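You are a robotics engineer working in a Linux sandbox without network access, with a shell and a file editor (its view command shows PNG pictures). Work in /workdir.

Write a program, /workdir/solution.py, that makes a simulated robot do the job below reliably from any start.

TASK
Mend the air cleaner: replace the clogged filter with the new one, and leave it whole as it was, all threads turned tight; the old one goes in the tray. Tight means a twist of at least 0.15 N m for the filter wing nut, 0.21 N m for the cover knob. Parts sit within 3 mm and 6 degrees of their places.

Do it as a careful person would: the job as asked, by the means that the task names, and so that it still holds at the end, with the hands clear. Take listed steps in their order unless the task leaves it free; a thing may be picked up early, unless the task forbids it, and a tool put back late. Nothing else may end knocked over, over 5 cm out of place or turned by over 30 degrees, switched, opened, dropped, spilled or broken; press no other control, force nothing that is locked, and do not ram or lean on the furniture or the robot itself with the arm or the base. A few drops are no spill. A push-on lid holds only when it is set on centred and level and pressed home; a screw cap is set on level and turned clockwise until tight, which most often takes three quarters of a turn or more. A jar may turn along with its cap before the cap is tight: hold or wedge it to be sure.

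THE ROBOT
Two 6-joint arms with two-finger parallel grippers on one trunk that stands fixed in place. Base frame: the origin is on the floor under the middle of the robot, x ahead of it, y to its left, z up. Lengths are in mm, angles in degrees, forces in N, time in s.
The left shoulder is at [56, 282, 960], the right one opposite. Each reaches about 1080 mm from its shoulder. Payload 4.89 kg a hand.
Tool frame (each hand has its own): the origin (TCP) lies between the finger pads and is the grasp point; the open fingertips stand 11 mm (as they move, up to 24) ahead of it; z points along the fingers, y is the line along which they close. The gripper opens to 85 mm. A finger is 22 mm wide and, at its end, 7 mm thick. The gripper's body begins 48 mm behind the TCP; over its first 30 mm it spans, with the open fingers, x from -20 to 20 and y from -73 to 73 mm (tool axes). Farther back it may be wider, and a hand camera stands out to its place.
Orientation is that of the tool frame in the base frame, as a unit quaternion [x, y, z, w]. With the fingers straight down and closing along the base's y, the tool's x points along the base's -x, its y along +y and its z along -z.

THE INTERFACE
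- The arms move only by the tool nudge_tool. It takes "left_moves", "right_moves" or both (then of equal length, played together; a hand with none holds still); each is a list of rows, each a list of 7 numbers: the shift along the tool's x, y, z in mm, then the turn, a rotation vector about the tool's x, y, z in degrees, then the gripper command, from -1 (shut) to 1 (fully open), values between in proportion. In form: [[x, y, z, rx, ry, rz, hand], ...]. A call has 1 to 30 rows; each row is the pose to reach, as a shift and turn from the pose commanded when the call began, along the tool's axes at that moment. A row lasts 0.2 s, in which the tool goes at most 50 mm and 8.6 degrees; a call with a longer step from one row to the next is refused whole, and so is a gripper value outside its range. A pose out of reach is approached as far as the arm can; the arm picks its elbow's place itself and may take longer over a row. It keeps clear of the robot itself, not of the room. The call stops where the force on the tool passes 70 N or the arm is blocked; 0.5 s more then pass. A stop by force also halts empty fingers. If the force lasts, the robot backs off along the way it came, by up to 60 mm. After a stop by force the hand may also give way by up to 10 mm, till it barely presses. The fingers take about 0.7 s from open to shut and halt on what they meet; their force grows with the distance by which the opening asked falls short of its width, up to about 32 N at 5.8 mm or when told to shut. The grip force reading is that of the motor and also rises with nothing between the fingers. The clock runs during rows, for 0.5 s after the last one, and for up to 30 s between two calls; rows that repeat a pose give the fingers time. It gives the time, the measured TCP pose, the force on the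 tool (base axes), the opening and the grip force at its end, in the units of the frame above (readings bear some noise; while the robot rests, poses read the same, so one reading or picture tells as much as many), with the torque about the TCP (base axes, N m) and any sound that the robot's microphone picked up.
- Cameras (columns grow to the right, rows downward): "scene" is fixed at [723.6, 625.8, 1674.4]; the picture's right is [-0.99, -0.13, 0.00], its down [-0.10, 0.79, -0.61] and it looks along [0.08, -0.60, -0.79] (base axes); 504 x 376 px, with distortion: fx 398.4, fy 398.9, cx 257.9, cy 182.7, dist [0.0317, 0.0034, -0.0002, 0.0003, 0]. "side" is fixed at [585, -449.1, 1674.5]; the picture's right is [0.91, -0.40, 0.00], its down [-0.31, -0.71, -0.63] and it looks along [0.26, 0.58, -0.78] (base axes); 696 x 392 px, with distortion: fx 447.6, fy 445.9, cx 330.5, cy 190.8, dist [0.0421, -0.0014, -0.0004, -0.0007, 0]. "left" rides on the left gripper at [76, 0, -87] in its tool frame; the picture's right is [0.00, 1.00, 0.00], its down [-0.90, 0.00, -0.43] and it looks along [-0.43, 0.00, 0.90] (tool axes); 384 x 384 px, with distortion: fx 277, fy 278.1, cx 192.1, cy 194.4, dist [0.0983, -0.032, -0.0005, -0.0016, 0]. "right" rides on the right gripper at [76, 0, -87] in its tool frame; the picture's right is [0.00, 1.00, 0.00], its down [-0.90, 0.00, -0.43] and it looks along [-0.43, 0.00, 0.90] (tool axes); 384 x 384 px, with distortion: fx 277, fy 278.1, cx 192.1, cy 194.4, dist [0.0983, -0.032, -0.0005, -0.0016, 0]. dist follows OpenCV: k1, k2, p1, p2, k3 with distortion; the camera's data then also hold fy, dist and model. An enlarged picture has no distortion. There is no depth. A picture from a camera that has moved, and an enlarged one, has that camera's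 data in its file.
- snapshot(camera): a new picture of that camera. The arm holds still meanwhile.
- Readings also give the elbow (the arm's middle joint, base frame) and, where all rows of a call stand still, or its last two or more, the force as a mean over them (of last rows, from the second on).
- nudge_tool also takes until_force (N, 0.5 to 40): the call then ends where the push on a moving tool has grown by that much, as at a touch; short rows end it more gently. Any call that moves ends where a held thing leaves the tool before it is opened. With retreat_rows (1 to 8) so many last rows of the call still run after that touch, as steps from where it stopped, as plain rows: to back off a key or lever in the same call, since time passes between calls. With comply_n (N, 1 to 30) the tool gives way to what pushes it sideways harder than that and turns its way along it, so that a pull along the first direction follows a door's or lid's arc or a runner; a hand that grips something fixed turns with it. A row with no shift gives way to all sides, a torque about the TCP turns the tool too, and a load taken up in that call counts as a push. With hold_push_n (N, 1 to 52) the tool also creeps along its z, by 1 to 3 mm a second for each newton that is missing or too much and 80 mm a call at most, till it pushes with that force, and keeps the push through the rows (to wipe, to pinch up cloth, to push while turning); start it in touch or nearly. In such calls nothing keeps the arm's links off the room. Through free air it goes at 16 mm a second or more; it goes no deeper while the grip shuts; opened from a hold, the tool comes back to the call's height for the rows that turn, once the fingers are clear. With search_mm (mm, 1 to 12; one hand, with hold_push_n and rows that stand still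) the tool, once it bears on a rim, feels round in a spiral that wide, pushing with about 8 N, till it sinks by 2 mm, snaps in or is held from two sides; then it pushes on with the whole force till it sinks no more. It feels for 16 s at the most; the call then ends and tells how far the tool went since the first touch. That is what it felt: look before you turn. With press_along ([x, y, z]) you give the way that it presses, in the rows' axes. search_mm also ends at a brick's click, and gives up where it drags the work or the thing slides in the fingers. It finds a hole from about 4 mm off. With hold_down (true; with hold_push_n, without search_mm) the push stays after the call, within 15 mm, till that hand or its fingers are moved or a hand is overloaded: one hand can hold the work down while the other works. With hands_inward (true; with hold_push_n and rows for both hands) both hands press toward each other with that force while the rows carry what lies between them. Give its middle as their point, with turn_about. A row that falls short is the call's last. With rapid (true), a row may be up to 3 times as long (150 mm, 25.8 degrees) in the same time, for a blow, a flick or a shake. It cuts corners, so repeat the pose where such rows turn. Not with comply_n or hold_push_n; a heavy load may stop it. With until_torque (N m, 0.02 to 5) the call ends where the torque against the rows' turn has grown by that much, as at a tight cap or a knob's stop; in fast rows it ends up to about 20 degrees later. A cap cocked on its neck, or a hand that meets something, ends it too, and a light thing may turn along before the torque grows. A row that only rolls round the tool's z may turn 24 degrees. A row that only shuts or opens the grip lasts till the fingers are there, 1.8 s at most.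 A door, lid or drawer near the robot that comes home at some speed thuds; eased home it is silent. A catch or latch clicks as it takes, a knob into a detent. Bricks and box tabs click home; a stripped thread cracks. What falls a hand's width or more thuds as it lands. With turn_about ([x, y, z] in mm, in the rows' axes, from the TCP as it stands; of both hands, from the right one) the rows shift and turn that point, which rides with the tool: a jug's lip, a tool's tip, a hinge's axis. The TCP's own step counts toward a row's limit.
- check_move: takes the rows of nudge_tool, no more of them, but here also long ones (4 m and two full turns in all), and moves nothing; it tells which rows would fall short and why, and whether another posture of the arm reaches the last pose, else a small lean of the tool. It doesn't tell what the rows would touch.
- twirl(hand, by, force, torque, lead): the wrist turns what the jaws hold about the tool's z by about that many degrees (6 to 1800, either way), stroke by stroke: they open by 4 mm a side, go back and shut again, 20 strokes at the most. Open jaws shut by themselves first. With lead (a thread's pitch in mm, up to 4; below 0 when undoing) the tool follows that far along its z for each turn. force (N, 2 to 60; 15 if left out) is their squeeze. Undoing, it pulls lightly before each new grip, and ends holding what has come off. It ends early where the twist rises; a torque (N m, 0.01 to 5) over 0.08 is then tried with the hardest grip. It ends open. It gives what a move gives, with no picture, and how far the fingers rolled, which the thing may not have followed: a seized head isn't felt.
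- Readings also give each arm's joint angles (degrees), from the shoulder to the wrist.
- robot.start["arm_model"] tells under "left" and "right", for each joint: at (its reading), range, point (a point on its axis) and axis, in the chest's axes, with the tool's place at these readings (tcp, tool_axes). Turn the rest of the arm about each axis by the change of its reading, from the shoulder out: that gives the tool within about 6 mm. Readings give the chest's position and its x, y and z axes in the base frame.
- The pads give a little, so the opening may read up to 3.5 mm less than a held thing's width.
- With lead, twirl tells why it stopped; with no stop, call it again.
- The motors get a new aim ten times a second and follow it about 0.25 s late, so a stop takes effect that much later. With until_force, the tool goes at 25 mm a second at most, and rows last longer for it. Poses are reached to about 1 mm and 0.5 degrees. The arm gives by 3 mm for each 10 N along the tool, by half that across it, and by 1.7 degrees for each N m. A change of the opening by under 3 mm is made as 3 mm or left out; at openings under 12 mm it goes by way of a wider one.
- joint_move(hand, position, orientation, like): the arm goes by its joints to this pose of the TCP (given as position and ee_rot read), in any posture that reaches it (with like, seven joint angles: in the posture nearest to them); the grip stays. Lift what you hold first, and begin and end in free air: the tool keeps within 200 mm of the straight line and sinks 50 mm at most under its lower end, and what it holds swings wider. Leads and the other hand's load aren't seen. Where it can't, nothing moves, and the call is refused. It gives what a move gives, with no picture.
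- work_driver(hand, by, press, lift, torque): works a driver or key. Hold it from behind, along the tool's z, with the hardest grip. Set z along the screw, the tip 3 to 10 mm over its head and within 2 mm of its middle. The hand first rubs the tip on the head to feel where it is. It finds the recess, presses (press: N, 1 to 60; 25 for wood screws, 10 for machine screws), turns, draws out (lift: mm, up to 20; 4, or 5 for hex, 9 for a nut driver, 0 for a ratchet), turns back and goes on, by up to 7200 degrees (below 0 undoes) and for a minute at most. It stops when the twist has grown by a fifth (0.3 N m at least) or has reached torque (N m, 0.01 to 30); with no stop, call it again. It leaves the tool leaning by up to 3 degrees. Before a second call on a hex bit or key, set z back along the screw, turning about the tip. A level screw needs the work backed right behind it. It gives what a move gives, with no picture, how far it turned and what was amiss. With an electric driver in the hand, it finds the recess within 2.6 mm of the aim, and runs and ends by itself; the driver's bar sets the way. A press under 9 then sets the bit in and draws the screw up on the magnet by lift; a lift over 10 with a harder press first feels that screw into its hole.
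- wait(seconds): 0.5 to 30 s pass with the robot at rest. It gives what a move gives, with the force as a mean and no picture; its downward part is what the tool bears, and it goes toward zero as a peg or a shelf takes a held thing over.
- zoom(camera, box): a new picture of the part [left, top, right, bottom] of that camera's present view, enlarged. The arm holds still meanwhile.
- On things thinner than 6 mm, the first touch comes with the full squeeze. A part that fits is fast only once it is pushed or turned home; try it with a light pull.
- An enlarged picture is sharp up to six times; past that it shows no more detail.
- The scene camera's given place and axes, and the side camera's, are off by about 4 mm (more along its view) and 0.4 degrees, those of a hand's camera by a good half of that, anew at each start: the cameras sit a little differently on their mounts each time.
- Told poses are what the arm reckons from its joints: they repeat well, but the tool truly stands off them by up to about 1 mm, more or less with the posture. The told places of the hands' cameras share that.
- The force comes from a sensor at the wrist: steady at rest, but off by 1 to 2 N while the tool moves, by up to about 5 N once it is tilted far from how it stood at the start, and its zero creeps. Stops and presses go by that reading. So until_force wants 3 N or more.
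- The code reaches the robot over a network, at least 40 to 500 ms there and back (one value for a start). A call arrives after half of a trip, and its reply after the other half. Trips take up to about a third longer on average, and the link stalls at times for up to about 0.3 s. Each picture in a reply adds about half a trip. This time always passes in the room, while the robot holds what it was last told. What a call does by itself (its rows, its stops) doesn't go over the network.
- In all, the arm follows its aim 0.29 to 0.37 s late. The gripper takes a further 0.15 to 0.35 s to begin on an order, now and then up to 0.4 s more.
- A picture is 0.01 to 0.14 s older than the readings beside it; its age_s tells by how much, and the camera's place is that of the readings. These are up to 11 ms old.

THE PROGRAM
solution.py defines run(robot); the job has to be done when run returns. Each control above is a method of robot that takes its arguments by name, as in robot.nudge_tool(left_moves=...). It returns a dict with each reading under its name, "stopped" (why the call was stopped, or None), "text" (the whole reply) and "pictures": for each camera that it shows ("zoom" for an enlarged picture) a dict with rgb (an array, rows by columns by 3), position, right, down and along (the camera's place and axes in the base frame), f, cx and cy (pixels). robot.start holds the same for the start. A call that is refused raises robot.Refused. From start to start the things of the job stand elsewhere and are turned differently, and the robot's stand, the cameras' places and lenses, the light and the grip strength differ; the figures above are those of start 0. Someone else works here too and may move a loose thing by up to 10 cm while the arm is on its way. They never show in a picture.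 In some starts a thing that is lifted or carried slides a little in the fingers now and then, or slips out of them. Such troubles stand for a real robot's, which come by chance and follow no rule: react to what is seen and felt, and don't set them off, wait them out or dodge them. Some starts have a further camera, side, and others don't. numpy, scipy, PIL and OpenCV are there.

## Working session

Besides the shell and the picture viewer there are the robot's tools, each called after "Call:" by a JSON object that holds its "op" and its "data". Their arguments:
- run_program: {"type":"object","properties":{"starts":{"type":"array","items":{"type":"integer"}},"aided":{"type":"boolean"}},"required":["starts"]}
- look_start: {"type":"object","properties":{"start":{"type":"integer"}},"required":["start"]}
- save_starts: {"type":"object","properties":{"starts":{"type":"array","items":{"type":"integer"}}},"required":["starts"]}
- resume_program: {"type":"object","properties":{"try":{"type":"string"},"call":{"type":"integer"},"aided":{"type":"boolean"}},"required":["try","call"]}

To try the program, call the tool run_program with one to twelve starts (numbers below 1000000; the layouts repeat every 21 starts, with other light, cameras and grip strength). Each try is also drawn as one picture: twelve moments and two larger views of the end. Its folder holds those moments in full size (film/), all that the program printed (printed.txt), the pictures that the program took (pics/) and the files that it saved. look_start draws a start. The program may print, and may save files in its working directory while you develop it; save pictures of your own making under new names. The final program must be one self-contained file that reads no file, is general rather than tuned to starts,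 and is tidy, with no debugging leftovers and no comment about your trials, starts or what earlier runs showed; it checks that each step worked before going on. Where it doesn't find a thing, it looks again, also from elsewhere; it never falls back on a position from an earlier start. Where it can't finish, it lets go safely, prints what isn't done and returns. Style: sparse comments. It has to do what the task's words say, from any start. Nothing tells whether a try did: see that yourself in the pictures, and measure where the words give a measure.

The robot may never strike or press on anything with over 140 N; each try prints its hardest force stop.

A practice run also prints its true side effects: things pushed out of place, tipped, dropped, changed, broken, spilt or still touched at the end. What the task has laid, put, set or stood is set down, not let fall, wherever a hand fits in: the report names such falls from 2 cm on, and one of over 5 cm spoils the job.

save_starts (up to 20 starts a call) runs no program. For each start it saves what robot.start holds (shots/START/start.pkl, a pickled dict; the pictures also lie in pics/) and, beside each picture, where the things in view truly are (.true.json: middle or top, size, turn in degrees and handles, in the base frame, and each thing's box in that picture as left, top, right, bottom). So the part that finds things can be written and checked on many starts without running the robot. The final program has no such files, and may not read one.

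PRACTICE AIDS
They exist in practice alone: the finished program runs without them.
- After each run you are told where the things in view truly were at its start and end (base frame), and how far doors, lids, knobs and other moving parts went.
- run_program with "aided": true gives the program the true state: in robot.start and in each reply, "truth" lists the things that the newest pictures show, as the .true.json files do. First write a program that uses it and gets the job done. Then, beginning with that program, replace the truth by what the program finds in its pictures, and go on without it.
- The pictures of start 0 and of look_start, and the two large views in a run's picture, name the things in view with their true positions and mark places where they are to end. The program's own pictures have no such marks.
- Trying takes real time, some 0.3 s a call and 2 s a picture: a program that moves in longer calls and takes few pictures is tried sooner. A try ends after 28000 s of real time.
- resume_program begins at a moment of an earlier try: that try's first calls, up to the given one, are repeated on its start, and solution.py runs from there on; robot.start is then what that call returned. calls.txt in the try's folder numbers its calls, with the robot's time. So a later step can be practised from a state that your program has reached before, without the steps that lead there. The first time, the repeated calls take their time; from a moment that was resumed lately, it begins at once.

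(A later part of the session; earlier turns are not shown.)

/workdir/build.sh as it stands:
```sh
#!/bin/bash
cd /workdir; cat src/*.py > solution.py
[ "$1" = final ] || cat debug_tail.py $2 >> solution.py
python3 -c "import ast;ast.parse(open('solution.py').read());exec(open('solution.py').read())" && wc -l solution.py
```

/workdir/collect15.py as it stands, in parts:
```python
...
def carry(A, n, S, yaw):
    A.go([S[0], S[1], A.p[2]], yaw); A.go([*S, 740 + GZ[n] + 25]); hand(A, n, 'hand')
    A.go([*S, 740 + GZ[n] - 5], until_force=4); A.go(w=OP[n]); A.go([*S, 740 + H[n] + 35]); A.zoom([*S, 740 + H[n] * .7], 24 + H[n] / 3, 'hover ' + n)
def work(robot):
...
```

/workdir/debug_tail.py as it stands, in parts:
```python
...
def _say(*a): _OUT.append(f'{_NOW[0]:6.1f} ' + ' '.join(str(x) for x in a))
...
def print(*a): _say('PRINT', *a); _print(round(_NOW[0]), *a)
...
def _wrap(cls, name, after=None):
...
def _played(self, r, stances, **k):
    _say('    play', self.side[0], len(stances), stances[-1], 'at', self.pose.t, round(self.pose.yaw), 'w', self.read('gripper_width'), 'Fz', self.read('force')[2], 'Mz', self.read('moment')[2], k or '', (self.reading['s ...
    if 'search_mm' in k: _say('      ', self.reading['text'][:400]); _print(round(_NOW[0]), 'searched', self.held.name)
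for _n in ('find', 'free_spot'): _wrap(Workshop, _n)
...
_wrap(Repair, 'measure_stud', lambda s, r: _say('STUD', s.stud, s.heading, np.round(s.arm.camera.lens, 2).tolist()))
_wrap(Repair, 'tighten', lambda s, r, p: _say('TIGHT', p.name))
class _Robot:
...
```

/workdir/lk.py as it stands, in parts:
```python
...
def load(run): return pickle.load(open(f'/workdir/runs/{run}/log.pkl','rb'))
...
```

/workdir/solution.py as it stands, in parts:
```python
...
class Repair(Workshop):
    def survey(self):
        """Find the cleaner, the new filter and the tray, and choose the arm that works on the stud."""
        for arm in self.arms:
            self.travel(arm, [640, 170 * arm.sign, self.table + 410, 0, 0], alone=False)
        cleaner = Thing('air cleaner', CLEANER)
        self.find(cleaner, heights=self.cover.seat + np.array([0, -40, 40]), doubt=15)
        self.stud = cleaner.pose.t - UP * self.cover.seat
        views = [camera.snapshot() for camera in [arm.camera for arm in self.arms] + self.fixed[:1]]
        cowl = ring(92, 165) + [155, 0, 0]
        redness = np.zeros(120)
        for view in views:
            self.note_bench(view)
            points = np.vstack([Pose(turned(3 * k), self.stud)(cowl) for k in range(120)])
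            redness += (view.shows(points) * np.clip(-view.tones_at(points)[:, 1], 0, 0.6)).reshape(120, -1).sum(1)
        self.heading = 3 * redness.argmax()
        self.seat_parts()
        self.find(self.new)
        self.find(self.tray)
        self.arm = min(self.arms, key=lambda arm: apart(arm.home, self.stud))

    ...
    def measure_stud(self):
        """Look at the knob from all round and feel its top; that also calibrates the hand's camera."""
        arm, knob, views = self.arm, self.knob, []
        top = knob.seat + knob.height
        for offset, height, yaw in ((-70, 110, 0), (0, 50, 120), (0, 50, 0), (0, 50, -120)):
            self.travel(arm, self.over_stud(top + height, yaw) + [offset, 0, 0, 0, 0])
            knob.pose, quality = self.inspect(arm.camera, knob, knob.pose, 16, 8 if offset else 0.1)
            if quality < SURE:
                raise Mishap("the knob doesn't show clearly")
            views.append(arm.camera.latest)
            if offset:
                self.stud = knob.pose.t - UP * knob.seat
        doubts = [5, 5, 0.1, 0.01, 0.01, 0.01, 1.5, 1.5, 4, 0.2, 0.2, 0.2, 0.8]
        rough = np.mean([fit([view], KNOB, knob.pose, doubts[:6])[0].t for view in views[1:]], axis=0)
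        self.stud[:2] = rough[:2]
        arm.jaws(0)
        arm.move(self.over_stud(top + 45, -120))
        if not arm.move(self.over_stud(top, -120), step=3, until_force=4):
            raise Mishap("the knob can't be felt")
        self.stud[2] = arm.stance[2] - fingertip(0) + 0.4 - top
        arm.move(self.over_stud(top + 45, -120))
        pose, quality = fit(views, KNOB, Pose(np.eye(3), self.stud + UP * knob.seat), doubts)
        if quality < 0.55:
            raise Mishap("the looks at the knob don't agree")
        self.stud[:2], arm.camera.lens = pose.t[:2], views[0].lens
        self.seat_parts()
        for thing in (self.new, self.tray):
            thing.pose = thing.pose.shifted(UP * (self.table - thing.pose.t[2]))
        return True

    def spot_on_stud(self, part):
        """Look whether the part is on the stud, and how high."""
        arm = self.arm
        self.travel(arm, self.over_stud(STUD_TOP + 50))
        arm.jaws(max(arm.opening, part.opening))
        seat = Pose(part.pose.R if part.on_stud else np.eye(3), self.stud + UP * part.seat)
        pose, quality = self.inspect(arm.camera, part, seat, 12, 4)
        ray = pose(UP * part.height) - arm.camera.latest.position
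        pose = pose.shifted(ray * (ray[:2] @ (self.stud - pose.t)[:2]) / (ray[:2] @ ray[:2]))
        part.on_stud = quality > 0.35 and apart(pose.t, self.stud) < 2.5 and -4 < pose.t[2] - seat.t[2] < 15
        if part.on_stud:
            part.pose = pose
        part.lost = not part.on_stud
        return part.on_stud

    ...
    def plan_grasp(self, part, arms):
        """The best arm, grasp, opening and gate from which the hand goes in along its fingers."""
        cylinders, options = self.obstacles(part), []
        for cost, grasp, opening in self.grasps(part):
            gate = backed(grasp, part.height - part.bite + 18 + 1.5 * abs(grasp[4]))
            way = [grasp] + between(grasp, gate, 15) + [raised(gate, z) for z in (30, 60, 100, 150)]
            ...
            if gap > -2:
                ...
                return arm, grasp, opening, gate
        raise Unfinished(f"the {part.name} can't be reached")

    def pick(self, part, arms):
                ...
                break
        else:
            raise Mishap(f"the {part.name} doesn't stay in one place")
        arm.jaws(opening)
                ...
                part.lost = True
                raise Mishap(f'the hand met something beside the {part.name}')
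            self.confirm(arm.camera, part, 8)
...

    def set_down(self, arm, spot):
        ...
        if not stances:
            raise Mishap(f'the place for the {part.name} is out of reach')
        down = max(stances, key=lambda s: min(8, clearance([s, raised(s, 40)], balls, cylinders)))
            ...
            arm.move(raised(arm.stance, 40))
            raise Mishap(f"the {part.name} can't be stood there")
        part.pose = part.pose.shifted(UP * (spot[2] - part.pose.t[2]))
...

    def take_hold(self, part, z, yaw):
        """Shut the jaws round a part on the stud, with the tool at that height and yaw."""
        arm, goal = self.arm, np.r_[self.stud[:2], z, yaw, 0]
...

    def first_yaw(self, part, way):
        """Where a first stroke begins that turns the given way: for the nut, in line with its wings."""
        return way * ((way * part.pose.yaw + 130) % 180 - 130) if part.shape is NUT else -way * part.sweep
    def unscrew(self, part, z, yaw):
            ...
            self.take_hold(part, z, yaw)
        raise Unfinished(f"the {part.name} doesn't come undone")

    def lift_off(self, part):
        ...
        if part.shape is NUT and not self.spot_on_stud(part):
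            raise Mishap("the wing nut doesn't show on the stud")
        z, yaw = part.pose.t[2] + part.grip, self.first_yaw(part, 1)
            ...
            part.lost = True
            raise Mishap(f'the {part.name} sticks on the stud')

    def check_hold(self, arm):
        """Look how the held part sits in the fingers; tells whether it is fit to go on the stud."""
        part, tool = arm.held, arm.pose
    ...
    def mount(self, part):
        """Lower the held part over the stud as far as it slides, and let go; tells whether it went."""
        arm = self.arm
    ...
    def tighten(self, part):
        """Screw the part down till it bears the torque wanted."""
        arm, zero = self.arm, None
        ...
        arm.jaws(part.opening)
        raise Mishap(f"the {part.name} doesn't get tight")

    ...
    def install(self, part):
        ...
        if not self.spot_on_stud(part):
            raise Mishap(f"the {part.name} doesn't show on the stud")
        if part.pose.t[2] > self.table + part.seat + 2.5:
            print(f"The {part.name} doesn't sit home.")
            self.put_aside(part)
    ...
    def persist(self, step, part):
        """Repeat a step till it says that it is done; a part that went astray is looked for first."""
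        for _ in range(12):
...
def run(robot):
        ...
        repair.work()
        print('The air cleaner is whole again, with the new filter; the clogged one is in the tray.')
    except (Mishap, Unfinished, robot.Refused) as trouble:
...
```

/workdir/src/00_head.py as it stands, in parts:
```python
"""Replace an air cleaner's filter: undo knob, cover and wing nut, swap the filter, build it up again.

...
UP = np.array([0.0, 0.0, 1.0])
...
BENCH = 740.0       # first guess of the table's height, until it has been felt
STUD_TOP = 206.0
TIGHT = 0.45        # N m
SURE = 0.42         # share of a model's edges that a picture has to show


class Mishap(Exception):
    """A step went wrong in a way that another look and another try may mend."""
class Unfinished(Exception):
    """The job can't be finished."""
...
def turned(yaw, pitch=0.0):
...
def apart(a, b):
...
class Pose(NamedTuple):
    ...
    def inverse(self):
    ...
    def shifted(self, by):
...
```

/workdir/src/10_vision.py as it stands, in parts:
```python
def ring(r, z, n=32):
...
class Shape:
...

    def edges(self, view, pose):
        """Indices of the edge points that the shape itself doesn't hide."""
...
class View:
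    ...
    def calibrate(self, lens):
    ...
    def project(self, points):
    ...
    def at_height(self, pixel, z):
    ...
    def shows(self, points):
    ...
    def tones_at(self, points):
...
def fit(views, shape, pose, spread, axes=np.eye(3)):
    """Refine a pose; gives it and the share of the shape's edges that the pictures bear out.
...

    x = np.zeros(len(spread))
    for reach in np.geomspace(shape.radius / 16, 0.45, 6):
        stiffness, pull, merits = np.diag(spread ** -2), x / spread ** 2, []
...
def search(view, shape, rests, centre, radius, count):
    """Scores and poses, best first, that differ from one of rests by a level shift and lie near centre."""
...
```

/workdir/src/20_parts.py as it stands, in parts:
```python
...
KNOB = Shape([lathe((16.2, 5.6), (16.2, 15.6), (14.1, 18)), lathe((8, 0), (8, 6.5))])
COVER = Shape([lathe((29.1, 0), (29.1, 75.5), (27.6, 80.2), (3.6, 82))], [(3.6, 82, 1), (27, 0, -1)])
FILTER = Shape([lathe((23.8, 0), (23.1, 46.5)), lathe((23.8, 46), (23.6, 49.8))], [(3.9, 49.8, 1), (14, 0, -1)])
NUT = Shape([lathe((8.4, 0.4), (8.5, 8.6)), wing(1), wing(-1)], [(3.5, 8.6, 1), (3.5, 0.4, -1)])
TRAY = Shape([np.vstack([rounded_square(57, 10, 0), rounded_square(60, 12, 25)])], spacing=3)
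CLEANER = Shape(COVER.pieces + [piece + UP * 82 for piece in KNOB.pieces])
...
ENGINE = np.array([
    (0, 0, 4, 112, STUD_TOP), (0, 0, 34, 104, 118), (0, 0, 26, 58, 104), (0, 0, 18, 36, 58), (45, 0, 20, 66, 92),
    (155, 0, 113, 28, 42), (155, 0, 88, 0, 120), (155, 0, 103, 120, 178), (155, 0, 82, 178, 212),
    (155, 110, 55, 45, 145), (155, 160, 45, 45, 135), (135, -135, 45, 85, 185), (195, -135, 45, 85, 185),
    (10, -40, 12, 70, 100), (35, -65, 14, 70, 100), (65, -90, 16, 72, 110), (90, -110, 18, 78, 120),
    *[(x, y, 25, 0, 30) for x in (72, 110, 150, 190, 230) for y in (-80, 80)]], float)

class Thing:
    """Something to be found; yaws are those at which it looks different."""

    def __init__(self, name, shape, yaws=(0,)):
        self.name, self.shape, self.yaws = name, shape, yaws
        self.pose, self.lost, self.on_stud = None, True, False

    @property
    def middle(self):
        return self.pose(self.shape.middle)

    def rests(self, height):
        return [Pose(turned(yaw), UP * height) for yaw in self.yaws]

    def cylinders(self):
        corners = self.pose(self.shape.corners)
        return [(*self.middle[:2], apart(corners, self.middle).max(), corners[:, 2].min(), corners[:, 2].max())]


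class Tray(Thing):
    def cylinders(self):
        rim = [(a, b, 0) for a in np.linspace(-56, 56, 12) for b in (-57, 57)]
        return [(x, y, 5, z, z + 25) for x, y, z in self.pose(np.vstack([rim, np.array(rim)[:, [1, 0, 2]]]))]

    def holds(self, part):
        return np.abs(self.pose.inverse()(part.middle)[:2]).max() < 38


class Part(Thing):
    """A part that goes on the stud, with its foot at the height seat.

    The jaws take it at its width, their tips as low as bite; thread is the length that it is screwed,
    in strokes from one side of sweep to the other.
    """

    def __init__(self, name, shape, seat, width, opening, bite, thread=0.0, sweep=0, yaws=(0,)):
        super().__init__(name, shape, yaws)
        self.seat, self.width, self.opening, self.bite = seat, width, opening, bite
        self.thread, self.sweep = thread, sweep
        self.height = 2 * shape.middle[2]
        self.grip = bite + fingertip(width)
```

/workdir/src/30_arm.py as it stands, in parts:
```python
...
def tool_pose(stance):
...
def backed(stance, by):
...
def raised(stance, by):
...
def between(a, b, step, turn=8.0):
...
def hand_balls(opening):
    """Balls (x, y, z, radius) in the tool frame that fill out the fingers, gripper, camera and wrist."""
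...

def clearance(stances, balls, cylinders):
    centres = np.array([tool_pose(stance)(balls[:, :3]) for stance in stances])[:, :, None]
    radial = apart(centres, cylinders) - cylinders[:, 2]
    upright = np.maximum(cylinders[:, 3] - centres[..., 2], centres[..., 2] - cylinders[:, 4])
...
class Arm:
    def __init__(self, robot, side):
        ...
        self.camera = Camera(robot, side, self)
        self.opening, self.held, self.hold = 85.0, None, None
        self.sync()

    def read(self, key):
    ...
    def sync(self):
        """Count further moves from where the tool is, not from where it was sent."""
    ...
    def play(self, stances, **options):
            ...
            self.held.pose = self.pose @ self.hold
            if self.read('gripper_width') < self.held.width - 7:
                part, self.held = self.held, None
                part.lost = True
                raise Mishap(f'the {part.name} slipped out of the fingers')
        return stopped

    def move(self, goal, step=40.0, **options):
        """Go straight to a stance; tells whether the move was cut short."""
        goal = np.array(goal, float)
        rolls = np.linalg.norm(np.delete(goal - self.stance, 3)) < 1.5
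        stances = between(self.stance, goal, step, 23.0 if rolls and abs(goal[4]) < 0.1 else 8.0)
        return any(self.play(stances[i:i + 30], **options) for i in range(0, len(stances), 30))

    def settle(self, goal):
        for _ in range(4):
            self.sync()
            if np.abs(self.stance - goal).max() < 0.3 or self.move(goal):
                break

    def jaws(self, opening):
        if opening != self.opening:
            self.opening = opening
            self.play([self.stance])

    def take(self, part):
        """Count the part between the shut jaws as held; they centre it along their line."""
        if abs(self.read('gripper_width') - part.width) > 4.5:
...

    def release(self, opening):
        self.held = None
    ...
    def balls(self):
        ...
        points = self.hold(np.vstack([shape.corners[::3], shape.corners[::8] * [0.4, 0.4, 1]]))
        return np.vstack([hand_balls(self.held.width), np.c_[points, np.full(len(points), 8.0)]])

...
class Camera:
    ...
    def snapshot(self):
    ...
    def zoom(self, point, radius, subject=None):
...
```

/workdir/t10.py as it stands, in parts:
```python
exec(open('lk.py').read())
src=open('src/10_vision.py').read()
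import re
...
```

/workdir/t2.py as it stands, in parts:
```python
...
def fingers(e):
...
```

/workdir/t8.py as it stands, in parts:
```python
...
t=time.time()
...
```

```bash
cd /workdir && cp -r src src_v1 && python3 - <<'E'
import re
p='src/10_vision.py'; s=open(p).read()
s=s.replace("""    x = np.zeros(len(spread))
    for reach in np.geomspace(shape.radius / 16, 0.45, 6):""","""    x = np.r_[np.zeros(6), views[0].lens][:len(spread)]
    for reach in np.geomspace(shape.radius / 16, max(0.45, shape.radius / 70), 6):""")
s=s.replace("""    def edges(self, view, pose):""","""    def foot(self, pose):
        \"\"\"The point under the middle that is level with the lowest corner.\"\"\"
        return np.r_[pose(self.middle)[:2], pose(self.corners)[:, 2].min()]

    def resting(self, R, spot):
        pose = Pose(R, np.zeros(3))
        return pose.shifted(spot - self.foot(pose))

    def edges(self, view, pose):""")
open(p,'w').write(s)

p='src/20_parts.py'; s=open(p).read()
s=s[:s.index('class Thing:')]+'''class Thing:
    """Something to be found; yaws are those at which it looks different."""

    def __init__(self, name, shape, yaws=(0,)):
        self.name, self.shape, self.yaws = name, shape, yaws
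        self.pose, self.lost, self.on_stud = None, True, False

    @property
    def middle(self):
        return self.pose(self.shape.middle)

    @property
    def foot(self):
        return self.shape.foot(self.pose)

    def attitudes(self):
        """The ways in which it may rest, each in all its yaws."""
        return [[turned(yaw) for yaw in self.yaws]]

    def cylinders(self):
        corners = self.pose(self.shape.corners)
        return [(*self.middle[:2], apart(corners, self.middle).max(), corners[:, 2].min(), corners[:, 2].max())]


class Tray(Thing):
    def cylinders(self):
        rim = [(a, b, 0) for a in np.linspace(-56, 56, 12) for b in (-57, 57)]
        return [(x, y, 5, z, z + 25) for x, y, z in self.pose(np.vstack([rim, np.array(rim)[:, [1, 0, 2]]]))]

    def holds(self, part):
        return np.abs(self.pose.inverse()(part.middle)[:2]).max() < 38


class Part(Thing):
    """A part that goes on the stud, with its foot at the height seat.

    Waists are the heights on it where the jaws take it: upright, on its side and upside down.
    Thread is the length that it is screwed, in strokes from one side of sweep to the other.
    Lies are the tilts and rolls at which it may come to rest on its side.
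    """

    def __init__(self, name, shape, seat, opening, waists, thread=0, sweep=0, lies=((90, 0),), yaws=(0,)):
        super().__init__(name, shape, yaws)
        self.seat, self.opening, self.waists = seat, opening, waists
        self.thread, self.sweep, self.lies = thread, sweep, lies
        self.height, self.width = 2 * shape.middle[2], np.ptp(shape.corners[:, 1])
        self.grip = max(waists[0] - BITE, SKIM) + fingertip(self.width)
        self.fallen = False

    def attitudes(self):
        ways = super().attitudes()
        if self.fallen:
            ways.append([R @ turned(0, 180) for R in ways[0]])
            ways += [[turned(yaw, tilt) @ turned(roll) for yaw in range(0, 360, 15)] for tilt, roll in self.lies]
        return ways

    def span(self, direction):
        return np.ptp(self.pose(self.shape.corners) @ direction)

    def grasp_yaws(self):
        """Yaws of the hand, each with its drawback, at which the jaws close squarely on the part."""
        if 15 < self.pose.tilt < 165:
            square, askew = np.degrees(np.arctan2(self.pose.R[1, 2], self.pose.R[0, 2])), [0]
        elif self.shape is NUT:
            square, askew = self.pose.yaw, [0, -15, 15]
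        else:
            return [(yaw, 0) for yaw in range(-135, 136, 15)]
        return [(square + a + b, abs(a) / 5) for a in askew for b in range(-360, 361, 180) if abs(square + a + b) < 140]

    def grasps(self):
        """Costs, stances and openings that take the part as it rests; those that can right it cost least."""
        waist = self.pose(UP * np.interp(self.pose.tilt, [0, 90, 180], self.waists))
        for (yaw, drawback), lean in itertools.product(self.grasp_yaws(), range(-60, 46, 15)):
            tool = tool_pose([0, 0, 0, yaw, lean])
            width, tips = self.span(tool.R[:, 1]), waist + BITE * tool.R[:, 2]
            tips[2] = max(tips[2], self.foot[2] + SKIM + 11 * abs(tool.R[2, 0]))
            tilt, next_lean = righting(tool.inverse() @ self.pose)
            cost = drawback + tilt / 3 + abs(yaw) / 100 + 4 * (lean != 0) + (abs(lean + 10) + abs(next_lean + 10)) / 20
            for higher in (0, 7, 14) if self.height > 30 else (0,):
                grasp = backed(np.r_[tips + UP * higher, yaw, lean], fingertip(width))
                for k, opening in enumerate(np.minimum([max(self.opening, width + 20), width + 14, width + 9], 84)):
                    yield cost + higher / 3 + 1.5 * k, grasp, opening


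def fingertip(opening):
    return np.interp(opening, [8, 32, 58, 85], [24.4, 23.3, 19.4, 11])


def righting(hold):
    """The least tilt at which a part that is held so can be set down, and the hand's lean for that."""
    upright = np.degrees(np.arctan2(-hold.R[0, 2], -hold.R[2, 2]))
    leans = {turn: (upright + turn + 180) % 360 - 180 for turn in (0, 90, -90, 180)}
    return next((abs(turn), lean) for turn, lean in leans.items() if -68 < lean < 48)
'''
open(p,'w').write(s)

p='src/00_head.py'; s=open(p).read()
s=s.replace("STUD_TOP = 206.0\n","STUD_TOP = 206.0\nBITE = 12.0         # how far the fingertips pass the place where they grip\nSKIM = 2.0          # how near they come to what a part rests on\n")
s=s.replace("SURE = 0.42 ","SURE = 0.45 ")
open(p,'w').write(s)

p='src/30_arm.py'; s=open(p).read()
s=s.replace("""        self.opening, self.held, self.hold = 85.0, None, None
""","""        self.opening, self.held, self.hold, self.gap = 85.0, None, None, None
""")
s=s.replace("""            if self.read('gripper_width') < self.held.width - 7:
                part, self.held = self.held, None
                part.lost = True
""","""            if self.read('gripper_width') < self.gap - 7:
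                part, self.held = self.held, None
                part.lost = part.fallen = True
""")
a=s.index("    def move(self"); b=s.index("    def jaws(self")
s=s[:a]+'''    def move(self, goal, step=40.0, **options):
        """Go straight to a stance; tells whether the move was cut short."""
        goal = np.array(goal, float)
        unturned = np.r_[goal[:3], self.stance[3], goal[4]]
        if np.abs(unturned - self.stance).max() < 5 and abs(goal[3] - self.stance[3]) > 8 and goal[4] == 0:
            stances = [unturned] + between(unturned, goal, step, 23.0)
        else:
            stances = between(self.stance, goal, step)
        return any(self.play(stances[i:i + 30], **options) for i in range(0, len(stances), 30))

    def settle(self, goal):
        self.sync()
        self.move(goal)
        for _ in range(3):
            error = goal[:3] - self.pose.t
            if np.abs(error).max() > 0.4:
                self.move(self.stance + np.r_[0.6 * error, 0, 0])
        self.stance, self.aim = goal, tool_pose(goal)

'''+s[b:]
a=s.index("    def take(self"); b=s.index("    def release(self")
s=s[:a]+'''    def shut(self, part, width):
        opening = self.opening
        self.jaws(0)
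        self.gap = self.read('gripper_width')
        if not -6 < self.gap - width < 4:
            part.lost = True
            self.jaws(opening)
            raise Mishap(f"the jaws didn't close on the {part.name}")

    def take(self, part):
        """Count the part between the shut jaws as held; they centre it along their line."""
        hold = self.pose.inverse() @ part.pose
        self.held, self.hold = part, hold.shifted([0, -hold(part.shape.middle)[1], 0])
        part.on_stud = False

    def holds_plainly(self):
        tilt, lean = righting(self.hold)
        return tilt == 0 and abs(lean) < 4

'''+s[b:]
s=s.replace("hand_balls(self.held.width)","hand_balls(self.gap)")
s=s.replace("""def clearance(stances, balls, cylinders):
    centres = np.array([tool_pose(stance)(balls[:, :3]) for stance in stances])[:, :, None]
""","""def headroom(stance, balls, table):
    return (tool_pose(stance)(balls[:, :3])[:, 2] - balls[:, 3]).min() - table


def clearance(stances, balls, cylinders):
    centres = np.array([tool_pose(stance)(balls[:, :3]) for stance in stances])[:, :, None]
""")
open(p,'w').write(s)
E
cat > src/40_job.py <<'E'


class Workshop:
    """What is known of the bench, and the looking and travelling that every step needs."""

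    def __init__(self, robot):
        self.robot = robot
        self.arms = [Arm(robot, 'left'), Arm(robot, 'right')]
        self.fixed = [Camera(robot, name) for name in ('scene', 'side') if name in robot.start['pictures']]
        self.knob = Part('knob', KNOB, 194, 52, (10.6, 10.6, 10.6), thread=6, sweep=135, lies=((90, 0), (34, 0)))
        self.cover = Part('cover', COVER, 112, 82, (63, 55, 19))
        self.nut = Part('wing nut', NUT, 168, 50, (4.5, 12.5, 4.5), thread=6, sweep=90, yaws=range(0, 180, 12),
                        lies=((90, 70), (90, 90), (90, 110), (120, 90)))
        self.old = Part('clogged filter', FILTER, 118, 72, (38, 32, 12))
        self.new = Part('new filter', FILTER, 118, 72, (38, 32, 12))
        self.tray = Tray('tray', TRAY, range(0, 90, 8))
        self.things = [self.knob, self.cover, self.nut, self.old, self.new, self.tray]
        self.stud, self.heading = np.array([800.0, 0.0, BENCH]), None
        self.cells = np.dstack(np.meshgrid(np.arange(400, 1100, 10), np.arange(-900, 900, 10), [0.0]))
        self.bench_seen = np.zeros(self.cells.shape[:2], bool)

    @property
    def table(self):
        return self.stud[2]

    def obstacles(self, without=None):
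        if self.heading is None:
            return np.array([(800, 0, 2000, 0, self.table + 230)])
        engine = ENGINE + [0, 0, 0, self.table, self.table]
        engine[:, :2] = engine[:, :2] @ turned(self.heading)[:2, :2].T + self.stud[:2]
        around = [thing for thing in self.things if thing.pose and not thing.lost and thing is not without]
        return np.vstack([engine] + [thing.cylinders() for thing in around])

    def route(self, arm, goal):
        """The shortest clear way that rises, crosses (round the engine's front, if need be) and sinks."""
        start, balls = arm.stance, arm.balls()
        if apart(start, goal) < 4 and np.abs(goal - start)[3:].max() < 4:
            return [goal]
        cylinders = np.vstack([self.obstacles(arm.held), (800, 0, 2000, 0, self.table)])
        heights = self.table + np.arange(70, 380, 15)
        tops = [[end] + [raised(end, z - end[2]) for z in heights if z > end[2]] for end in (start, goal)]
        ways = [[a, b] for a, b in itertools.product(*tops)]
        front = self.stud[0] - 150
        ways += [[a, np.r_[front, (a[1] + b[1]) / 2, max(a[2], b[2]), (a + b)[3:] / 2], b] for a, b in ways]
        reaches = functools.cache(lambda stance: stance == tuple(start) or arm.reaches(np.array(stance)))
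        for way in sorted(ways, key=lambda w: np.linalg.norm(np.diff([start, *w, goal], axis=0)[:, :3], axis=1).sum()):
            if clearance(way, balls, cylinders) > 8 and all(reaches(tuple(stance)) for stance in way):
                if clearance([s for a, b in zip(way, way[1:]) for s in between(a, b, 15)], balls, cylinders) > 8:
                    return way + [goal]
        return None

    def travel(self, arm, goal, alone=True):
        for other in self.arms:
            if alone and other is not arm and apart(other.stance, other.home) > 20:
                self.travel(other, other.home, alone=False)
        arm.sync()
        way = self.route(arm, np.array(goal, float))
        if not way:
            raise Mishap('there is no clear way for the arm')
        for stance in way:
            gently = arm.held or apart(stance, arm.stance) < 4
            if np.abs(stance - arm.stance).max() > 0.2 and arm.move(stance, step=18 if gently else 35):
                raise Mishap('the arm was stopped on its way')

    def note_bench(self, view):
        points = (self.cells + UP * self.table).reshape(-1, 3)
        green = view.shows(points) & (view.tones_at(points)[:, 1] > 0.17)
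        self.bench_seen |= green.reshape(self.bench_seen.shape)

    def inspect(self, camera, thing, pose, radius=16, doubt=0.1):
        """Best pose and quality of the thing in an enlarged picture of that place; doubt is that of its height."""
        shape, foot = thing.shape, thing.shape.foot(pose)
        view = camera.zoom(pose(shape.middle), shape.radius + radius / 2)
        seeds = [pose]
        for attitude in thing.attitudes():
            seeds += [seed for _, seed in search(view, shape, [shape.resting(R, foot) for R in attitude], foot, radius, 4)]
        fits = []
        for seed in seeds:
            wobble = 6 if 15 < seed.tilt < 165 else 0.1
            fits.append(fit([view], shape, seed, [5, 5, doubt, wobble, wobble, 10]))
        return max(fits, key=lambda result: result[1])

    def confirm(self, camera, thing, radius=16):
        """Look closely where the thing should be, and correct its pose."""
        pose, quality = self.inspect(camera, thing, thing.pose, radius)
        if quality < (0.33 if apart(pose.t, thing.pose.t) < 3 else SURE):
            thing.lost = True
            raise Mishap(f"the {thing.name} isn't where it was")
        thing.pose = pose

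    def viewpoints(self, centre):
        """Yields cameras that see the surroundings of centre, bringing a hand's camera about as needed."""
        yield from [arm.camera for arm in self.arms if apart(arm.stance, arm.home) > 20]
        yield from self.fixed
        for dx, dy, yaw in ((-70, 0, 0), (-170, 0, 0), (-90, 150, -35), (-90, -150, 35), (-120, 320, 0), (-120, -320, 0)):
            for arm in sorted(self.arms, key=lambda a: (not a.held, apart(a.home, centre + [0, dy, 0]))):
                stances = [np.r_[centre[:2] + [dx - back, dy], self.table + 300, yaw, 0] for back in (0, 50, 100)]
                stance = next((s for s in stances if arm.reaches(s) and self.route(arm, s)), None)
                if stance is not None:
                    self.travel(arm, stance)
                    if not arm.held:
                        arm.jaws(85)
                    yield arm.camera
                    break

    def find(self, thing, heights=(0,), doubt=0.1):
        shape = thing.shape
        centre, radius = (thing.middle, 350) if thing.pose else (self.stud, 700)
        twins = [other for other in self.things if other.shape is shape and other is not thing and other.pose]
        turns = [R for attitude in thing.attitudes() for R in attitude]
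        rests = [shape.resting(R, UP * (self.table + height)) for height in heights for R in turns]
        for camera in self.viewpoints(centre):
            view = camera.snapshot()
            self.note_bench(view)
            seeds = [seed for score, seed in search(view, shape, rests, centre, radius, 6) if score > 0.3]
            for seed in [s for s in seeds if all(apart(s(shape.middle), twin.middle) > 30 for twin in twins)][:4]:
                pose, quality = self.inspect(camera, thing, seed, 0.4 * shape.radius, doubt)
                if quality > SURE:
                    thing.pose, thing.lost, thing.on_stud = pose, False, False
                    return
        raise Unfinished(f"the {thing.name} can't be found")

    def free_spot(self, arms, near, part):
        """A roomy place on the table, well off its edges, that all these arms reach."""
        seen = cv2.morphologyEx(self.bench_seen.astype(np.uint8), cv2.MORPH_CLOSE, np.ones((3, 3)))
        edge = 10 * cv2.distanceTransform(np.pad(seen, 1), cv2.DIST_L2, 5)[1:-1, 1:-1]
        beside = (edge > 40) & (self.cells[..., 0] > self.stud[0] - 135)
        spots, cylinders = self.cells[beside] + UP * self.table, self.obstacles(part)
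        gaps = (apart(spots[:, None], cylinders) - cylinders[:, 2]).min(1)
        room = np.min([edge[beside] / 80, gaps / 95, apart(spots, self.stud) / 170, np.ones(len(spots))], axis=0)
        for i in np.argsort(apart(spots, near) - 500 * room)[::2]:
            stances = [np.r_[spots[i] + UP * z, 0, 0] for z in (200, 20)]
            if gaps[i] > 55 and all(arm.reaches(stance) for stance in stances for arm in arms):
                return spots[i]
        raise Unfinished(f'there is no free place for the {part.name}')
E
cat > src/50_steps.py <<'E'


class Repair(Workshop):
    def __init__(self, robot):
        super().__init__(robot)
        self.arm, self.bumps, self.scrapped = None, [], False

    def survey(self):
        """Find the cleaner, the new filter and the tray, and choose the arm that works on the stud."""
        for arm in self.arms:
            self.travel(arm, [640, 170 * arm.sign, self.table + 410, 0, 0], alone=False)
        cleaner = Thing('air cleaner', CLEANER)
        self.find(cleaner, heights=self.cover.seat + np.array([0, -40, 40]), doubt=15)
        self.stud = cleaner.pose.t - UP * self.cover.seat
        cowl, redness = ring(92, 165) + [155, 0, 0], np.zeros(120)
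        for camera in [arm.camera for arm in self.arms] + self.fixed[:1]:
            view = camera.snapshot()
            self.note_bench(view)
            points = np.vstack([Pose(turned(3 * k), self.stud)(cowl) for k in range(120)])
            redness += (view.shows(points) * np.clip(-view.tones_at(points)[:, 1], 0, 0.6)).reshape(120, -1).sum(1)
        self.heading = 3 * redness.argmax()
        self.seat_parts()
        self.find(self.new)
        self.find(self.tray)
        self.arm = min(self.arms, key=lambda arm: apart(arm.home, self.stud))
        return True

    def seat_parts(self):
        for part in (self.knob, self.cover, self.nut, self.old):
            part.pose, part.lost, part.on_stud = Pose(np.eye(3), self.stud + UP * part.seat), False, True

    def over_stud(self, height, yaw=0):
        return np.r_[self.stud + UP * height, yaw, 0]

    def measure_stud(self):
        """Look at the knob from all round and feel its top; that also calibrates the hand's camera."""
        arm, knob, views, places = self.arm, self.knob, [], []
        top = knob.seat + knob.height
        arm.jaws(85)
        for back, height, yaw in ((70, 110, 0), (0, 50, 120), (0, 50, 0), (0, 50, -120)):
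            self.travel(arm, self.over_stud(top + height, yaw) - [back, 0, 0, 0, 0])
            pose, quality = self.inspect(arm.camera, knob, knob.pose, 16, 8 if back else 0.1)
            if quality < SURE:
                raise Mishap("the knob doesn't show clearly")
            views.append(arm.camera.latest)
            places.append(pose.t)
            if back:
                self.stud = pose.t - UP * knob.seat
                self.seat_parts()
        self.stud[:2] = np.mean(places[1:], axis=0)[:2]
        arm.jaws(0)
        arm.move(self.over_stud(top + 45, -120))
        if not arm.move(self.over_stud(top, -120), step=3, until_force=4):
            raise Mishap("the knob can't be felt")
        self.stud[2] = arm.stance[2] - fingertip(0) + 0.4 - top
        arm.move(self.over_stud(top + 45, -120))
        self.seat_parts()
        errors = []
        for view, place in zip(views[1:], places[1:]):
            seen = view.at_height(view.project(place + UP * knob.height), self.table + top)
            errors.append(view.axes @ (self.stud + UP * top - seen))
        views[0].calibrate(views[0].lens + np.r_[np.mean(errors, axis=0), 0, 0, 0, 0])
        pose, quality = fit(views, KNOB, knob.pose, [5, 5, 0.1, 0.01, 0.01, 0.01, 1.5, 1.5, 4, 0.2, 0.2, 0.2, 0.8])
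        if quality < 0.55:
            raise Mishap("the looks at the knob don't agree")
        self.stud[:2], arm.camera.lens = pose.t[:2], views[0].lens
        self.seat_parts()
        for thing in (self.new, self.tray):
            thing.pose = thing.pose.shifted(UP * (self.table - thing.pose.t[2]))
        return True

    def spot_on_stud(self, part):
        """Look whether the part is on the stud, and how high."""
        arm = self.arm
        self.travel(arm, self.over_stud(STUD_TOP + 50))
        arm.jaws(max(arm.opening, part.opening))
        seat = Pose(part.pose.R if part.on_stud else np.eye(3), self.stud + UP * part.seat)
        pose, quality = self.inspect(arm.camera, part, seat, 12, 4)
        ray = pose(UP * part.height) - arm.camera.latest.position
        pose = pose.shifted(ray * (ray[:2] @ (self.stud - pose.t)[:2]) / (ray[:2] @ ray[:2]))
        part.on_stud = (quality > 0.35 and pose.tilt < 10 and apart(pose.t, self.stud) < 2.5
                        and -5 < pose.t[2] - seat.t[2] < 15)
        if part.on_stud:
            part.pose = pose
        part.lost = not part.on_stud
        return part.on_stud

    def relocate(self, part):
        for arm in self.arms:
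            if not arm.held and arm.opening == 0:
                arm.jaws(70)
        self.robot.wait(seconds=1.5)
        if not (apart(part.middle, self.stud) < 40 and part.middle[2] > self.table + 110 and self.spot_on_stud(part)):
            self.find(part)

    def gate(self, part, grasp):
        """Where the hand sets out for a grasp, going in along its fingers."""
        over = part.foot[2] + part.span(UP) - grasp[2] + fingertip(0)
        return backed(grasp, over + 16 + 1.2 * abs(grasp[4]))

    def plan_grasp(self, part, arms):
        """The best arm, grasp and opening; ways on which the hand has met something are shunned."""
        cylinders, options = self.obstacles(part), []
        cylinders = cylinders[apart(cylinders, part.middle) - cylinders[:, 2] < 330]
        for cost, grasp, opening in part.grasps():
            gate, balls = self.gate(part, grasp), hand_balls(opening)
            way = [grasp] + between(grasp, gate, 15) + [raised(gate, z) for z in (30, 60, 100, 150)]
            gap = clearance(way, balls, cylinders) if len(cylinders) else 99
            if gap > -3 and headroom(grasp, balls[balls[:, 3] > 20], self.table) > 3:
                for bump in self.bumps:
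                    nearness = (np.array(between(gate, grasp, 4)) - bump) / [5, 5, 5, 20, 20]
                    cost += 20 * np.exp(-0.5 * (nearness ** 2).sum(1).min())
                cost -= min(gap, 12) + 2 * min(gap, 3)
                options += [(cost + 8 * i, arm, grasp, opening) for i, arm in enumerate(arms)]
        for _, arm, grasp, opening in sorted(options, key=lambda option: option[0]):
            if arm.reaches(grasp) and arm.reaches(raised(self.gate(part, grasp), 60)):
                return arm, grasp, opening
        raise Unfinished(f"the {part.name} can't be reached")

    def pick(self, part, arms):
        """Take a loose part from where it rests; gives the arm that holds it."""
        arm, grasp, opening = self.plan_grasp(part, arms)
        for _ in range(4):
            self.travel(arm, self.gate(part, grasp))
            arm.jaws(opening)
            self.confirm(arm.camera, part)
            looker, (arm, grasp, opening) = arm, self.plan_grasp(part, arms)
            gate = self.gate(part, grasp)
            if looker is arm and np.abs(gate - arm.stance).max() < 20:
                break
        else:
            raise Mishap(f"the {part.name} doesn't stay in one place")
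        arm.jaws(opening)
        arm.sync()
        arm.move(gate)
        try:
            if arm.move(grasp, until_force=5):
                part.lost = True
                self.bumps.append(arm.stance)
                raise Mishap(f'the hand met something beside the {part.name}')
            seen, width = part.pose, part.span(arm.pose.R[:, 1])
            self.confirm(arm.camera, part, 8)
            part.pose = seen
            arm.shut(part, width)
            arm.take(part)
            arm.move(gate, step=12)
        except Mishap:
            arm.jaws(opening)
            arm.move(gate, step=12)
            raise
        return arm

    def set_down(self, arm, spot):
        """Put the held part on that spot, as upright as the hold allows, and look at it."""
        part = arm.held
        tilt, lean = righting(arm.hold)
        lean = 0 if arm.holds_plainly() else lean
        balls, cylinders, options = hand_balls(arm.gap + 22), self.obstacles(part), []
        for yaw in (0, 45, -45, 90, -90, 135, -135):
            pose = tool_pose([0, 0, 0, yaw, lean]) @ arm.hold
            down = np.r_[spot - part.shape.foot(pose), yaw, lean]
            way = [down, raised(down, 100), backed(down, 70)]
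            if all(arm.reaches(stance) for stance in way):
                away = pose.R[0, 2] if tilt else 0
                options.append((3 * away - min(8, clearance(way, balls, cylinders)), down))
        if not options:
            self.bench_seen[apart(self.cells, spot) < 30] = False
            raise Mishap(f'the place for the {part.name} is out of reach')
        down = min(options, key=lambda option: option[0])[1]
        self.travel(arm, raised(down, 22))
        touched = arm.move(raised(down, -12), step=3, until_force=4)
        if not touched or arm.stance[2] > down[2] + 15:
            self.bench_seen[apart(self.cells, spot) < 30] = False
            arm.move(raised(arm.stance, 40), step=15)
            raise Mishap(f"the {part.name} can't be stood there")
        R = (tool_pose(down) @ arm.hold).R if tilt else turned(part.pose.yaw)
        part.pose = part.shape.resting(R, np.r_[part.middle[:2], spot[2]])
        arm.release(min(max(part.opening, arm.gap + 20), 84))
        arm.move(self.gate(part, arm.stance), step=15)
        self.confirm(arm.camera, part)

    def holder(self, part):
        return next((arm for arm in self.arms if arm.held is part), None)

    def fetch(self, part, arm):
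        """Bring the part upright into this hand, or else a step nearer to that; tells whether it is there."""
        holder = self.holder(part) or self.pick(part, sorted(self.arms, key=lambda other: other is not arm))
        if holder is arm and arm.holds_plainly():
            return True
        self.set_down(holder, self.free_spot({holder, arm}, part.middle, part))
        return False

    def take_hold(self, part, z, yaw):
        """Shut the jaws round a part on the stud, with the tool at that height and yaw."""
        arm, goal = self.arm, np.r_[self.stud[:2], z, yaw, 0]
        arm.jaws(part.opening)
        arm.sync()
        if arm.move(goal, **({'until_force': 6} if arm.stance[2] > z + 8 else {})):
            part.lost = True
            raise Mishap(f'the hand met something beside the {part.name}')
        if np.abs(arm.pose.t - goal[:3]).max() > 1.2:
            arm.settle(goal)
        arm.shut(part, part.width)

    def first_yaw(self, part, way):
        """Where a first stroke begins that turns the given way: for the nut, in line with its wings."""
        return way * ((way * part.pose.yaw + 130) % 180 - 130) if part.shape is NUT else -way * part.sweep

    def unscrew(self, part, z, yaw):
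        arm = self.arm
        for _ in range(int(2 * part.thread * 180 / part.sweep)):
            z += (part.sweep - yaw) / 360
            arm.move(np.r_[self.stud[:2], z, part.sweep, 0])
            turned_at = arm.pose.t[2]
            arm.move(raised(arm.stance, 3), step=1.5)
            if arm.pose.t[2] > turned_at + 1.7:
                return
            yaw = -part.sweep
            self.take_hold(part, z, yaw)
        raise Unfinished(f"the {part.name} doesn't come undone")

    def lift_off(self, part):
        arm = self.arm
        if part.shape is NUT and not self.spot_on_stud(part):
            raise Mishap("the wing nut doesn't show on the stud")
        z, yaw = part.pose.t[2] + part.grip, self.first_yaw(part, 1)
        self.travel(arm, self.over_stud(STUD_TOP + 45, yaw))
        self.take_hold(part, z, yaw)
        if part.thread:
            self.unscrew(part, z, yaw)
        part.pose = Pose(turned(arm.pose.yaw), arm.pose.t - UP * part.grip)
        arm.take(part)
        if arm.move(self.over_stud(STUD_TOP + 18 + part.grip, arm.stance[3]), until_force=15):
            arm.release(part.opening)
            part.lost = True
            raise Mishap(f'the {part.name} sticks on the stud')

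    def check_hold(self, arm):
        """Look how the held part sits in the fingers; tells whether it is fit to go on the stud."""
        part, tool = arm.held, arm.pose
        view = arm.camera.zoom(part.middle, part.shape.radius + 6, part)
        seeds = [part.pose.shifted(slide * tool.R[:, 2]) for slide in (0, -3, 3, -6, 6, 9, 12)]
        fits = [fit([view], part.shape, seed, [0.3, 0.2, 3, 0.2, 1.5, 10], tool.R) for seed in seeds]
        pose, quality = max(fits, key=lambda result: result[1])
        if quality > SURE:
            part.pose, arm.hold = pose, tool.inverse() @ pose
        return quality > SURE and pose.tilt < 4

    def mount(self, part):
        """Lower the held part over the stud as far as it slides, and let go; tells whether it went."""
        arm = self.arm

        def placing(height):
            stance = self.over_stud(height)
            hole = arm.hold(UP * (0 if part.thread else part.height))
            return np.r_[self.stud[:2] - (tool_pose(stance).R @ hole)[:2], stance[2] + arm.hold.t[2], 0, 0]

        self.travel(arm, placing(STUD_TOP + 20))
        if not self.check_hold(arm):
            return False
        rest = part.seat + part.thread
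        arm.settle(placing(STUD_TOP + 8))
        arm.move(placing(rest - 4), step=4, until_force=4)
        if part.pose.t[2] > self.table + rest + 2:
            arm.play([arm.stance] * 2, hold_push_n=8, search_mm=4)
            arm.sync()
            self.check_hold(arm)
        if part.pose.t[2] > self.table + rest + 3:
            arm.move(np.r_[arm.stance[:2], placing(STUD_TOP + 20)[2:]], step=10)
            return False
        arm.release(part.opening)
        part.on_stud, part.fallen = True, False
        return True

    def tighten(self, part):
        """Screw the part down till it bears the torque wanted."""
        arm = self.arm
        z, yaw = part.pose.t[2] + part.grip, self.first_yaw(part, -1)
        zero = arm.read('moment')[2]
        for _ in range(int(2 * part.thread * 180 / part.sweep)):
            self.take_hold(part, z, yaw)
            z = max(z - (yaw + part.sweep) / 360, self.table + part.seat + part.grip)
            end, slack, strained = np.r_[self.stud[:2], z - 0.5, -part.sweep, 0], 3, 0
            while arm.stance[3] > end[3] + 1:
                if slack >= 3:
                    slack = 0 if arm.move(end, until_torque=0.15) else slack
                    continue
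                arm.move(np.r_[end[:3], max(arm.stance[3] - 6, end[3]), 0])
                twist = arm.read('moment')[2] - zero
                slack, strained = slack + 1 if twist < 0.1 else 0, strained + (twist > 0.7 * TIGHT)
                if twist > TIGHT or strained > 7:
                    arm.jaws(part.opening)
                    return
            yaw = part.sweep
        arm.jaws(part.opening)
        raise Mishap(f"the {part.name} doesn't get tight")

    def put_aside(self, part):
        if part.on_stud:
            self.lift_off(part)
        if self.arm.held:
            self.set_down(self.arm, self.free_spot([self.arm], self.stud + [-50, 220 * self.arm.sign, 0], part))
        return True

    def scrap(self, part):
        if self.tray.lost:
            self.find(self.tray)
        above = np.r_[self.tray.pose.t + UP * (part.grip + 115), 0, 0]
        arm = min(self.arms, key=lambda a: (not a.reaches(above), a is not self.arm))
        if part.on_stud:
            self.lift_off(part)
        if not self.fetch(part, arm):
            return False
        self.travel(arm, above - [20, 0, 0, 0, 0])
        self.confirm(arm.camera, self.tray, 30)
        self.set_down(arm, self.tray.pose.t + UP * 4)
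        self.confirm(arm.camera, self.tray, 30)
        return self.tray.holds(part) and part.pose.tilt < 15

    def install(self, part):
        if not part.on_stud:
            if not self.fetch(part, self.arm):
                return False
            if not self.mount(part):
                self.put_aside(part)
                return False
        if part.thread:
            self.tighten(part)
        if not self.spot_on_stud(part):
            raise Mishap(f"the {part.name} doesn't show on the stud")
        if part.pose.t[2] > self.table + part.seat + 3.5:
            print(f"The {part.name} doesn't sit home.")
            self.put_aside(part)
            return False
        return True

    def persist(self, step, *parts):
        """Repeat a step till it says that it is done; a part that went astray is looked for first."""
        for _ in range(14):
            try:
                for part in parts:
                    if part.lost:
                        self.relocate(part)
                if step(*parts):
                    return
            except Mishap as mishap:
                print(f'Trying again: {mishap}.')
        raise Unfinished('it went wrong too often')

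    def steps(self):
        steps = [('find the things', self.survey), ('measure the stud', self.measure_stud)]
        steps += [(f'take off the {part.name}', self.put_aside, part) for part in (self.knob, self.cover, self.nut)]
        steps += [('put the clogged filter in the tray', self.scrap, self.old)]
        steps += [(f'fit the {part.name}', self.install, part) for part in (self.new, self.nut, self.cover, self.knob)]
        return steps

    def withdraw(self, arm):
        if arm.held:
            self.set_down(arm, self.free_spot([arm], arm.stance, arm.held))
        arm.jaws(max(arm.opening, min(arm.read('gripper_width') + 20, 85)))
        self.travel(arm, arm.home, alone=False)
        return True


def run(robot):
    repair = Repair(robot)
    steps = repair.steps()
    try:
        while steps:
            repair.persist(*steps[0][1:])
            steps.pop(0)
        print('The air cleaner is whole again, with the new filter; the clogged one is in the tray.')
    except (Unfinished, robot.Refused) as trouble:
        print(f'Stopped: {trouble}. Not done: {", ".join(step[0] for step in steps)}.')
    for arm in repair.arms:
        try:
            repair.persist(functools.partial(repair.withdraw, arm))
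        except (Unfinished, robot.Refused) as trouble:
            print(f"The {arm.side} hand couldn't withdraw: {trouble}.")
E
python3 - <<'E'
p='/workdir/debug_tail.py'; s=open(p).read()
s=s.replace("_wrap(Repair, 'tighten', lambda","_wrap(Repair, 'plan_grasp', lambda s, r, p, a: _say('  PLAN', p.name, 'tilt', round(p.pose.tilt), r[0].side, r[1], round(r[2])))\n_wrap(Repair, 'tighten', lambda")
s=s.replace("self.read('moment')[2], k or ''","self.read('moment')[2], self.read('force')[:2], k or ''").replace("[:150] if r","[:60] if r")
s=s.replace("_say('      ', self.reading['text'][:400]); ","_say('      ', self.reading['text'][-300:].replace(chr(10), ' | ')); ")
open(p,'w').write(s)
E
./build.sh dev; cat t8.py | head -40
```

```text
1204 solution.py
from dev import *
import time
class R: start=pickle.load(open('shots/0/start.pkl','rb'))
A=Arm(R,'left');B=Arm(R,'right')
t=time.time()
for y in (0,50,150): print(y,max(z for z in range(900,1300,5) if A.reaches([820,y,z,0,0])))
print([yaw for yaw in range(-175,180,10) if not A.reaches([820,50,960,yaw,0])],[yaw for yaw in range(-175,180,10) if not B.reaches([820,-150,960,yaw,0])])
print([max(x for x in range(500,1000,5) if A.reaches([x,y,790,0,0])) for y in (-200,-100,0,100,200,400,600)])
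print(time.time()-t, B.reaches([808.4,-17.5,932.3,85,20]),B.reaches([878,-170,1056,0,0]),B.reaches([868,-170,1056,0,0]))
for yaw in (0,45,90,-45,-90): print(yaw,[l for l in range(-70,71,10) if A.reaches([720,300,770,yaw,l])])
```

```bash
cd /workdir && python3 - <<'E'
p='src/50_steps.py'; s=open(p).read()
a=s.index("    def plan_grasp("); b=s.index("    def pick(")
s=s[:a]+'''    def plan_grasp(self, part, arms):
        """The best arm, grasp and opening; ways on which the hand has met something are shunned."""
        cylinders, least, best = self.obstacles(part), np.inf, None
        for cost, grasp, opening in sorted(part.grasps(), key=lambda option: option[0]):
            if cost >= least:
                break
            gate, balls = self.gate(part, grasp), hand_balls(opening)
            way = [grasp] + between(grasp, gate, 15) + [raised(gate, z) for z in (30, 60, 100, 150)]
            gap = clearance(way, balls, cylinders)
            if gap < -3 or headroom(grasp, balls[balls[:, 3] > 20], self.table) < 3:
                continue
            cost += np.interp(gap, [-3, 3, 12], [27, 9, 0])
            for bump in self.bumps:
                nearness = (np.array(between(gate, grasp, 4)) - bump) / [5, 5, 5, 20, 20]
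                cost += 20 * np.exp(-0.5 * (nearness ** 2).sum(1).min())
            for arm, total in zip(arms, (cost, cost + 8)):
                if total < least and arm.reaches(grasp) and arm.reaches(raised(gate, 60)):
                    least, best = total, (arm, grasp, opening)
        if not best:
            raise Unfinished(f"the {part.name} can't be reached")
        return best

'''+s[b:]
open(p,'w').write(s)
E
./build.sh dev; cat > t11.py <<'E'
import glob,pickle,json,time
for f in sorted(glob.glob('/workdir/src/*.py')): exec(open(f).read())
np.set_printoptions(suppress=True, precision=1, linewidth=170)
def world(k):
    class R: start=pickle.load(open(f'shots/{k}/start.pkl','rb'))
    T={}
    for f in glob.glob(f'shots/{k}/pics/*.true.json')+glob.glob(f'shots/pics/*_{k}_*.true.json')+glob.glob(f'shots/{k}/*.true.json'):
        j=json.load(open(f))
        for t in (j if isinstance(j,list) else j.get('things',[])): T[t['name']]=t
    w=Repair(R); return w,T
if __name__=='__main__':
  for k in range(21):
    w,T=world(k)
    c=T.get('cover knob') or T.get('air cleaner cover')
    if not c or 'new filter' not in T or 'tray' not in T: print(k,'missing',list(T)); continue
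    w.stud=np.array([*c['centre'][:2],740.]); w.heading=0; w.seat_parts()
    for p in (w.knob,w.cover,w.nut,w.old): p.lost=True
    w.new.pose=Pose(np.eye(3),np.array([*T['new filter']['centre'][:2],740.])); w.new.lost=False
    w.tray.pose=Pose(turned(T['tray']['yaw']),np.array([*T['tray']['centre'][:2],740.])); w.tray.lost=False
    w.arm=min(w.arms,key=lambda arm: apart(arm.home,w.stud))
    t=time.time()
    arm,g,o=w.plan_grasp(w.new,sorted(w.arms,key=lambda a:a is not w.arm))
    gate=w.gate(w.new,g)
    print(k,w.stud[1],(w.new.pose.t-w.stud)[:2],w.arm.side,arm.side,g,round(o),'gap',round(clearance([g]+between(g,gate,10),hand_balls(o),w.obstacles(w.new)),1),round(time.time()-t,1),'s')
E
ls shots/pics | head -5; ls shots/3; python3 t11.py
```

```text
1207 solution.py
pics
start.pkl
0 missing ['new filter', 'air cleaner cover', 'cover knob', 'scrap pan']
1 missing ['new filter', 'air cleaner cover', 'cover knob', 'scrap pan']
2 missing ['new filter', 'air cleaner cover', 'cover knob', 'scrap pan']
3 missing ['new filter', 'air cleaner cover', 'cover knob', 'scrap pan']
4 missing ['new filter', 'air cleaner cover', 'cover knob', 'scrap pan']
5 missing ['new filter', 'air cleaner cover', 'cover knob', 'scrap pan']
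6 missing ['new filter', 'air cleaner cover', 'cover knob', 'scrap pan']
7 missing ['new filter', 'air cleaner cover', 'cover knob', 'scrap pan']
8 missing ['new filter', 'air cleaner cover', 'cover knob', 'scrap pan']
9 missing ['new filter', 'air cleaner cover', 'cover knob', 'scrap pan']
10 missing ['new filter', 'air cleaner cover', 'cover knob', 'scrap pan']
11 missing ['new filter', 'air cleaner cover', 'cover knob', 'scrap pan']
12 missing ['new filter', 'air cleaner cover', 'cover knob', 'scrap pan']
13 missing ['new filter', 'air cleaner cover', 'cover knob', 'scrap pan']
14 missing ['new filter', 'air cleaner cover', 'cover knob', 'scrap pan']
15 missing ['new filter', 'air cleaner cover', 'cover knob', 'scrap pan']
16 missing ['new filter', 'air cleaner cover', 'cover knob', 'scrap pan']
17 missing ['new filter', 'air cleaner cover', 'cover knob', 'scrap pan']
18 missing ['new filter', 'air cleaner cover', 'cover knob', 'scrap pan']
19 missing ['new filter', 'air cleaner cover', 'cover knob', 'scrap pan']
20 missing ['new filter', 'air cleaner cover', 'cover knob', 'scrap pan']ls: cannot access 'shots/pics': No such file or directory
```

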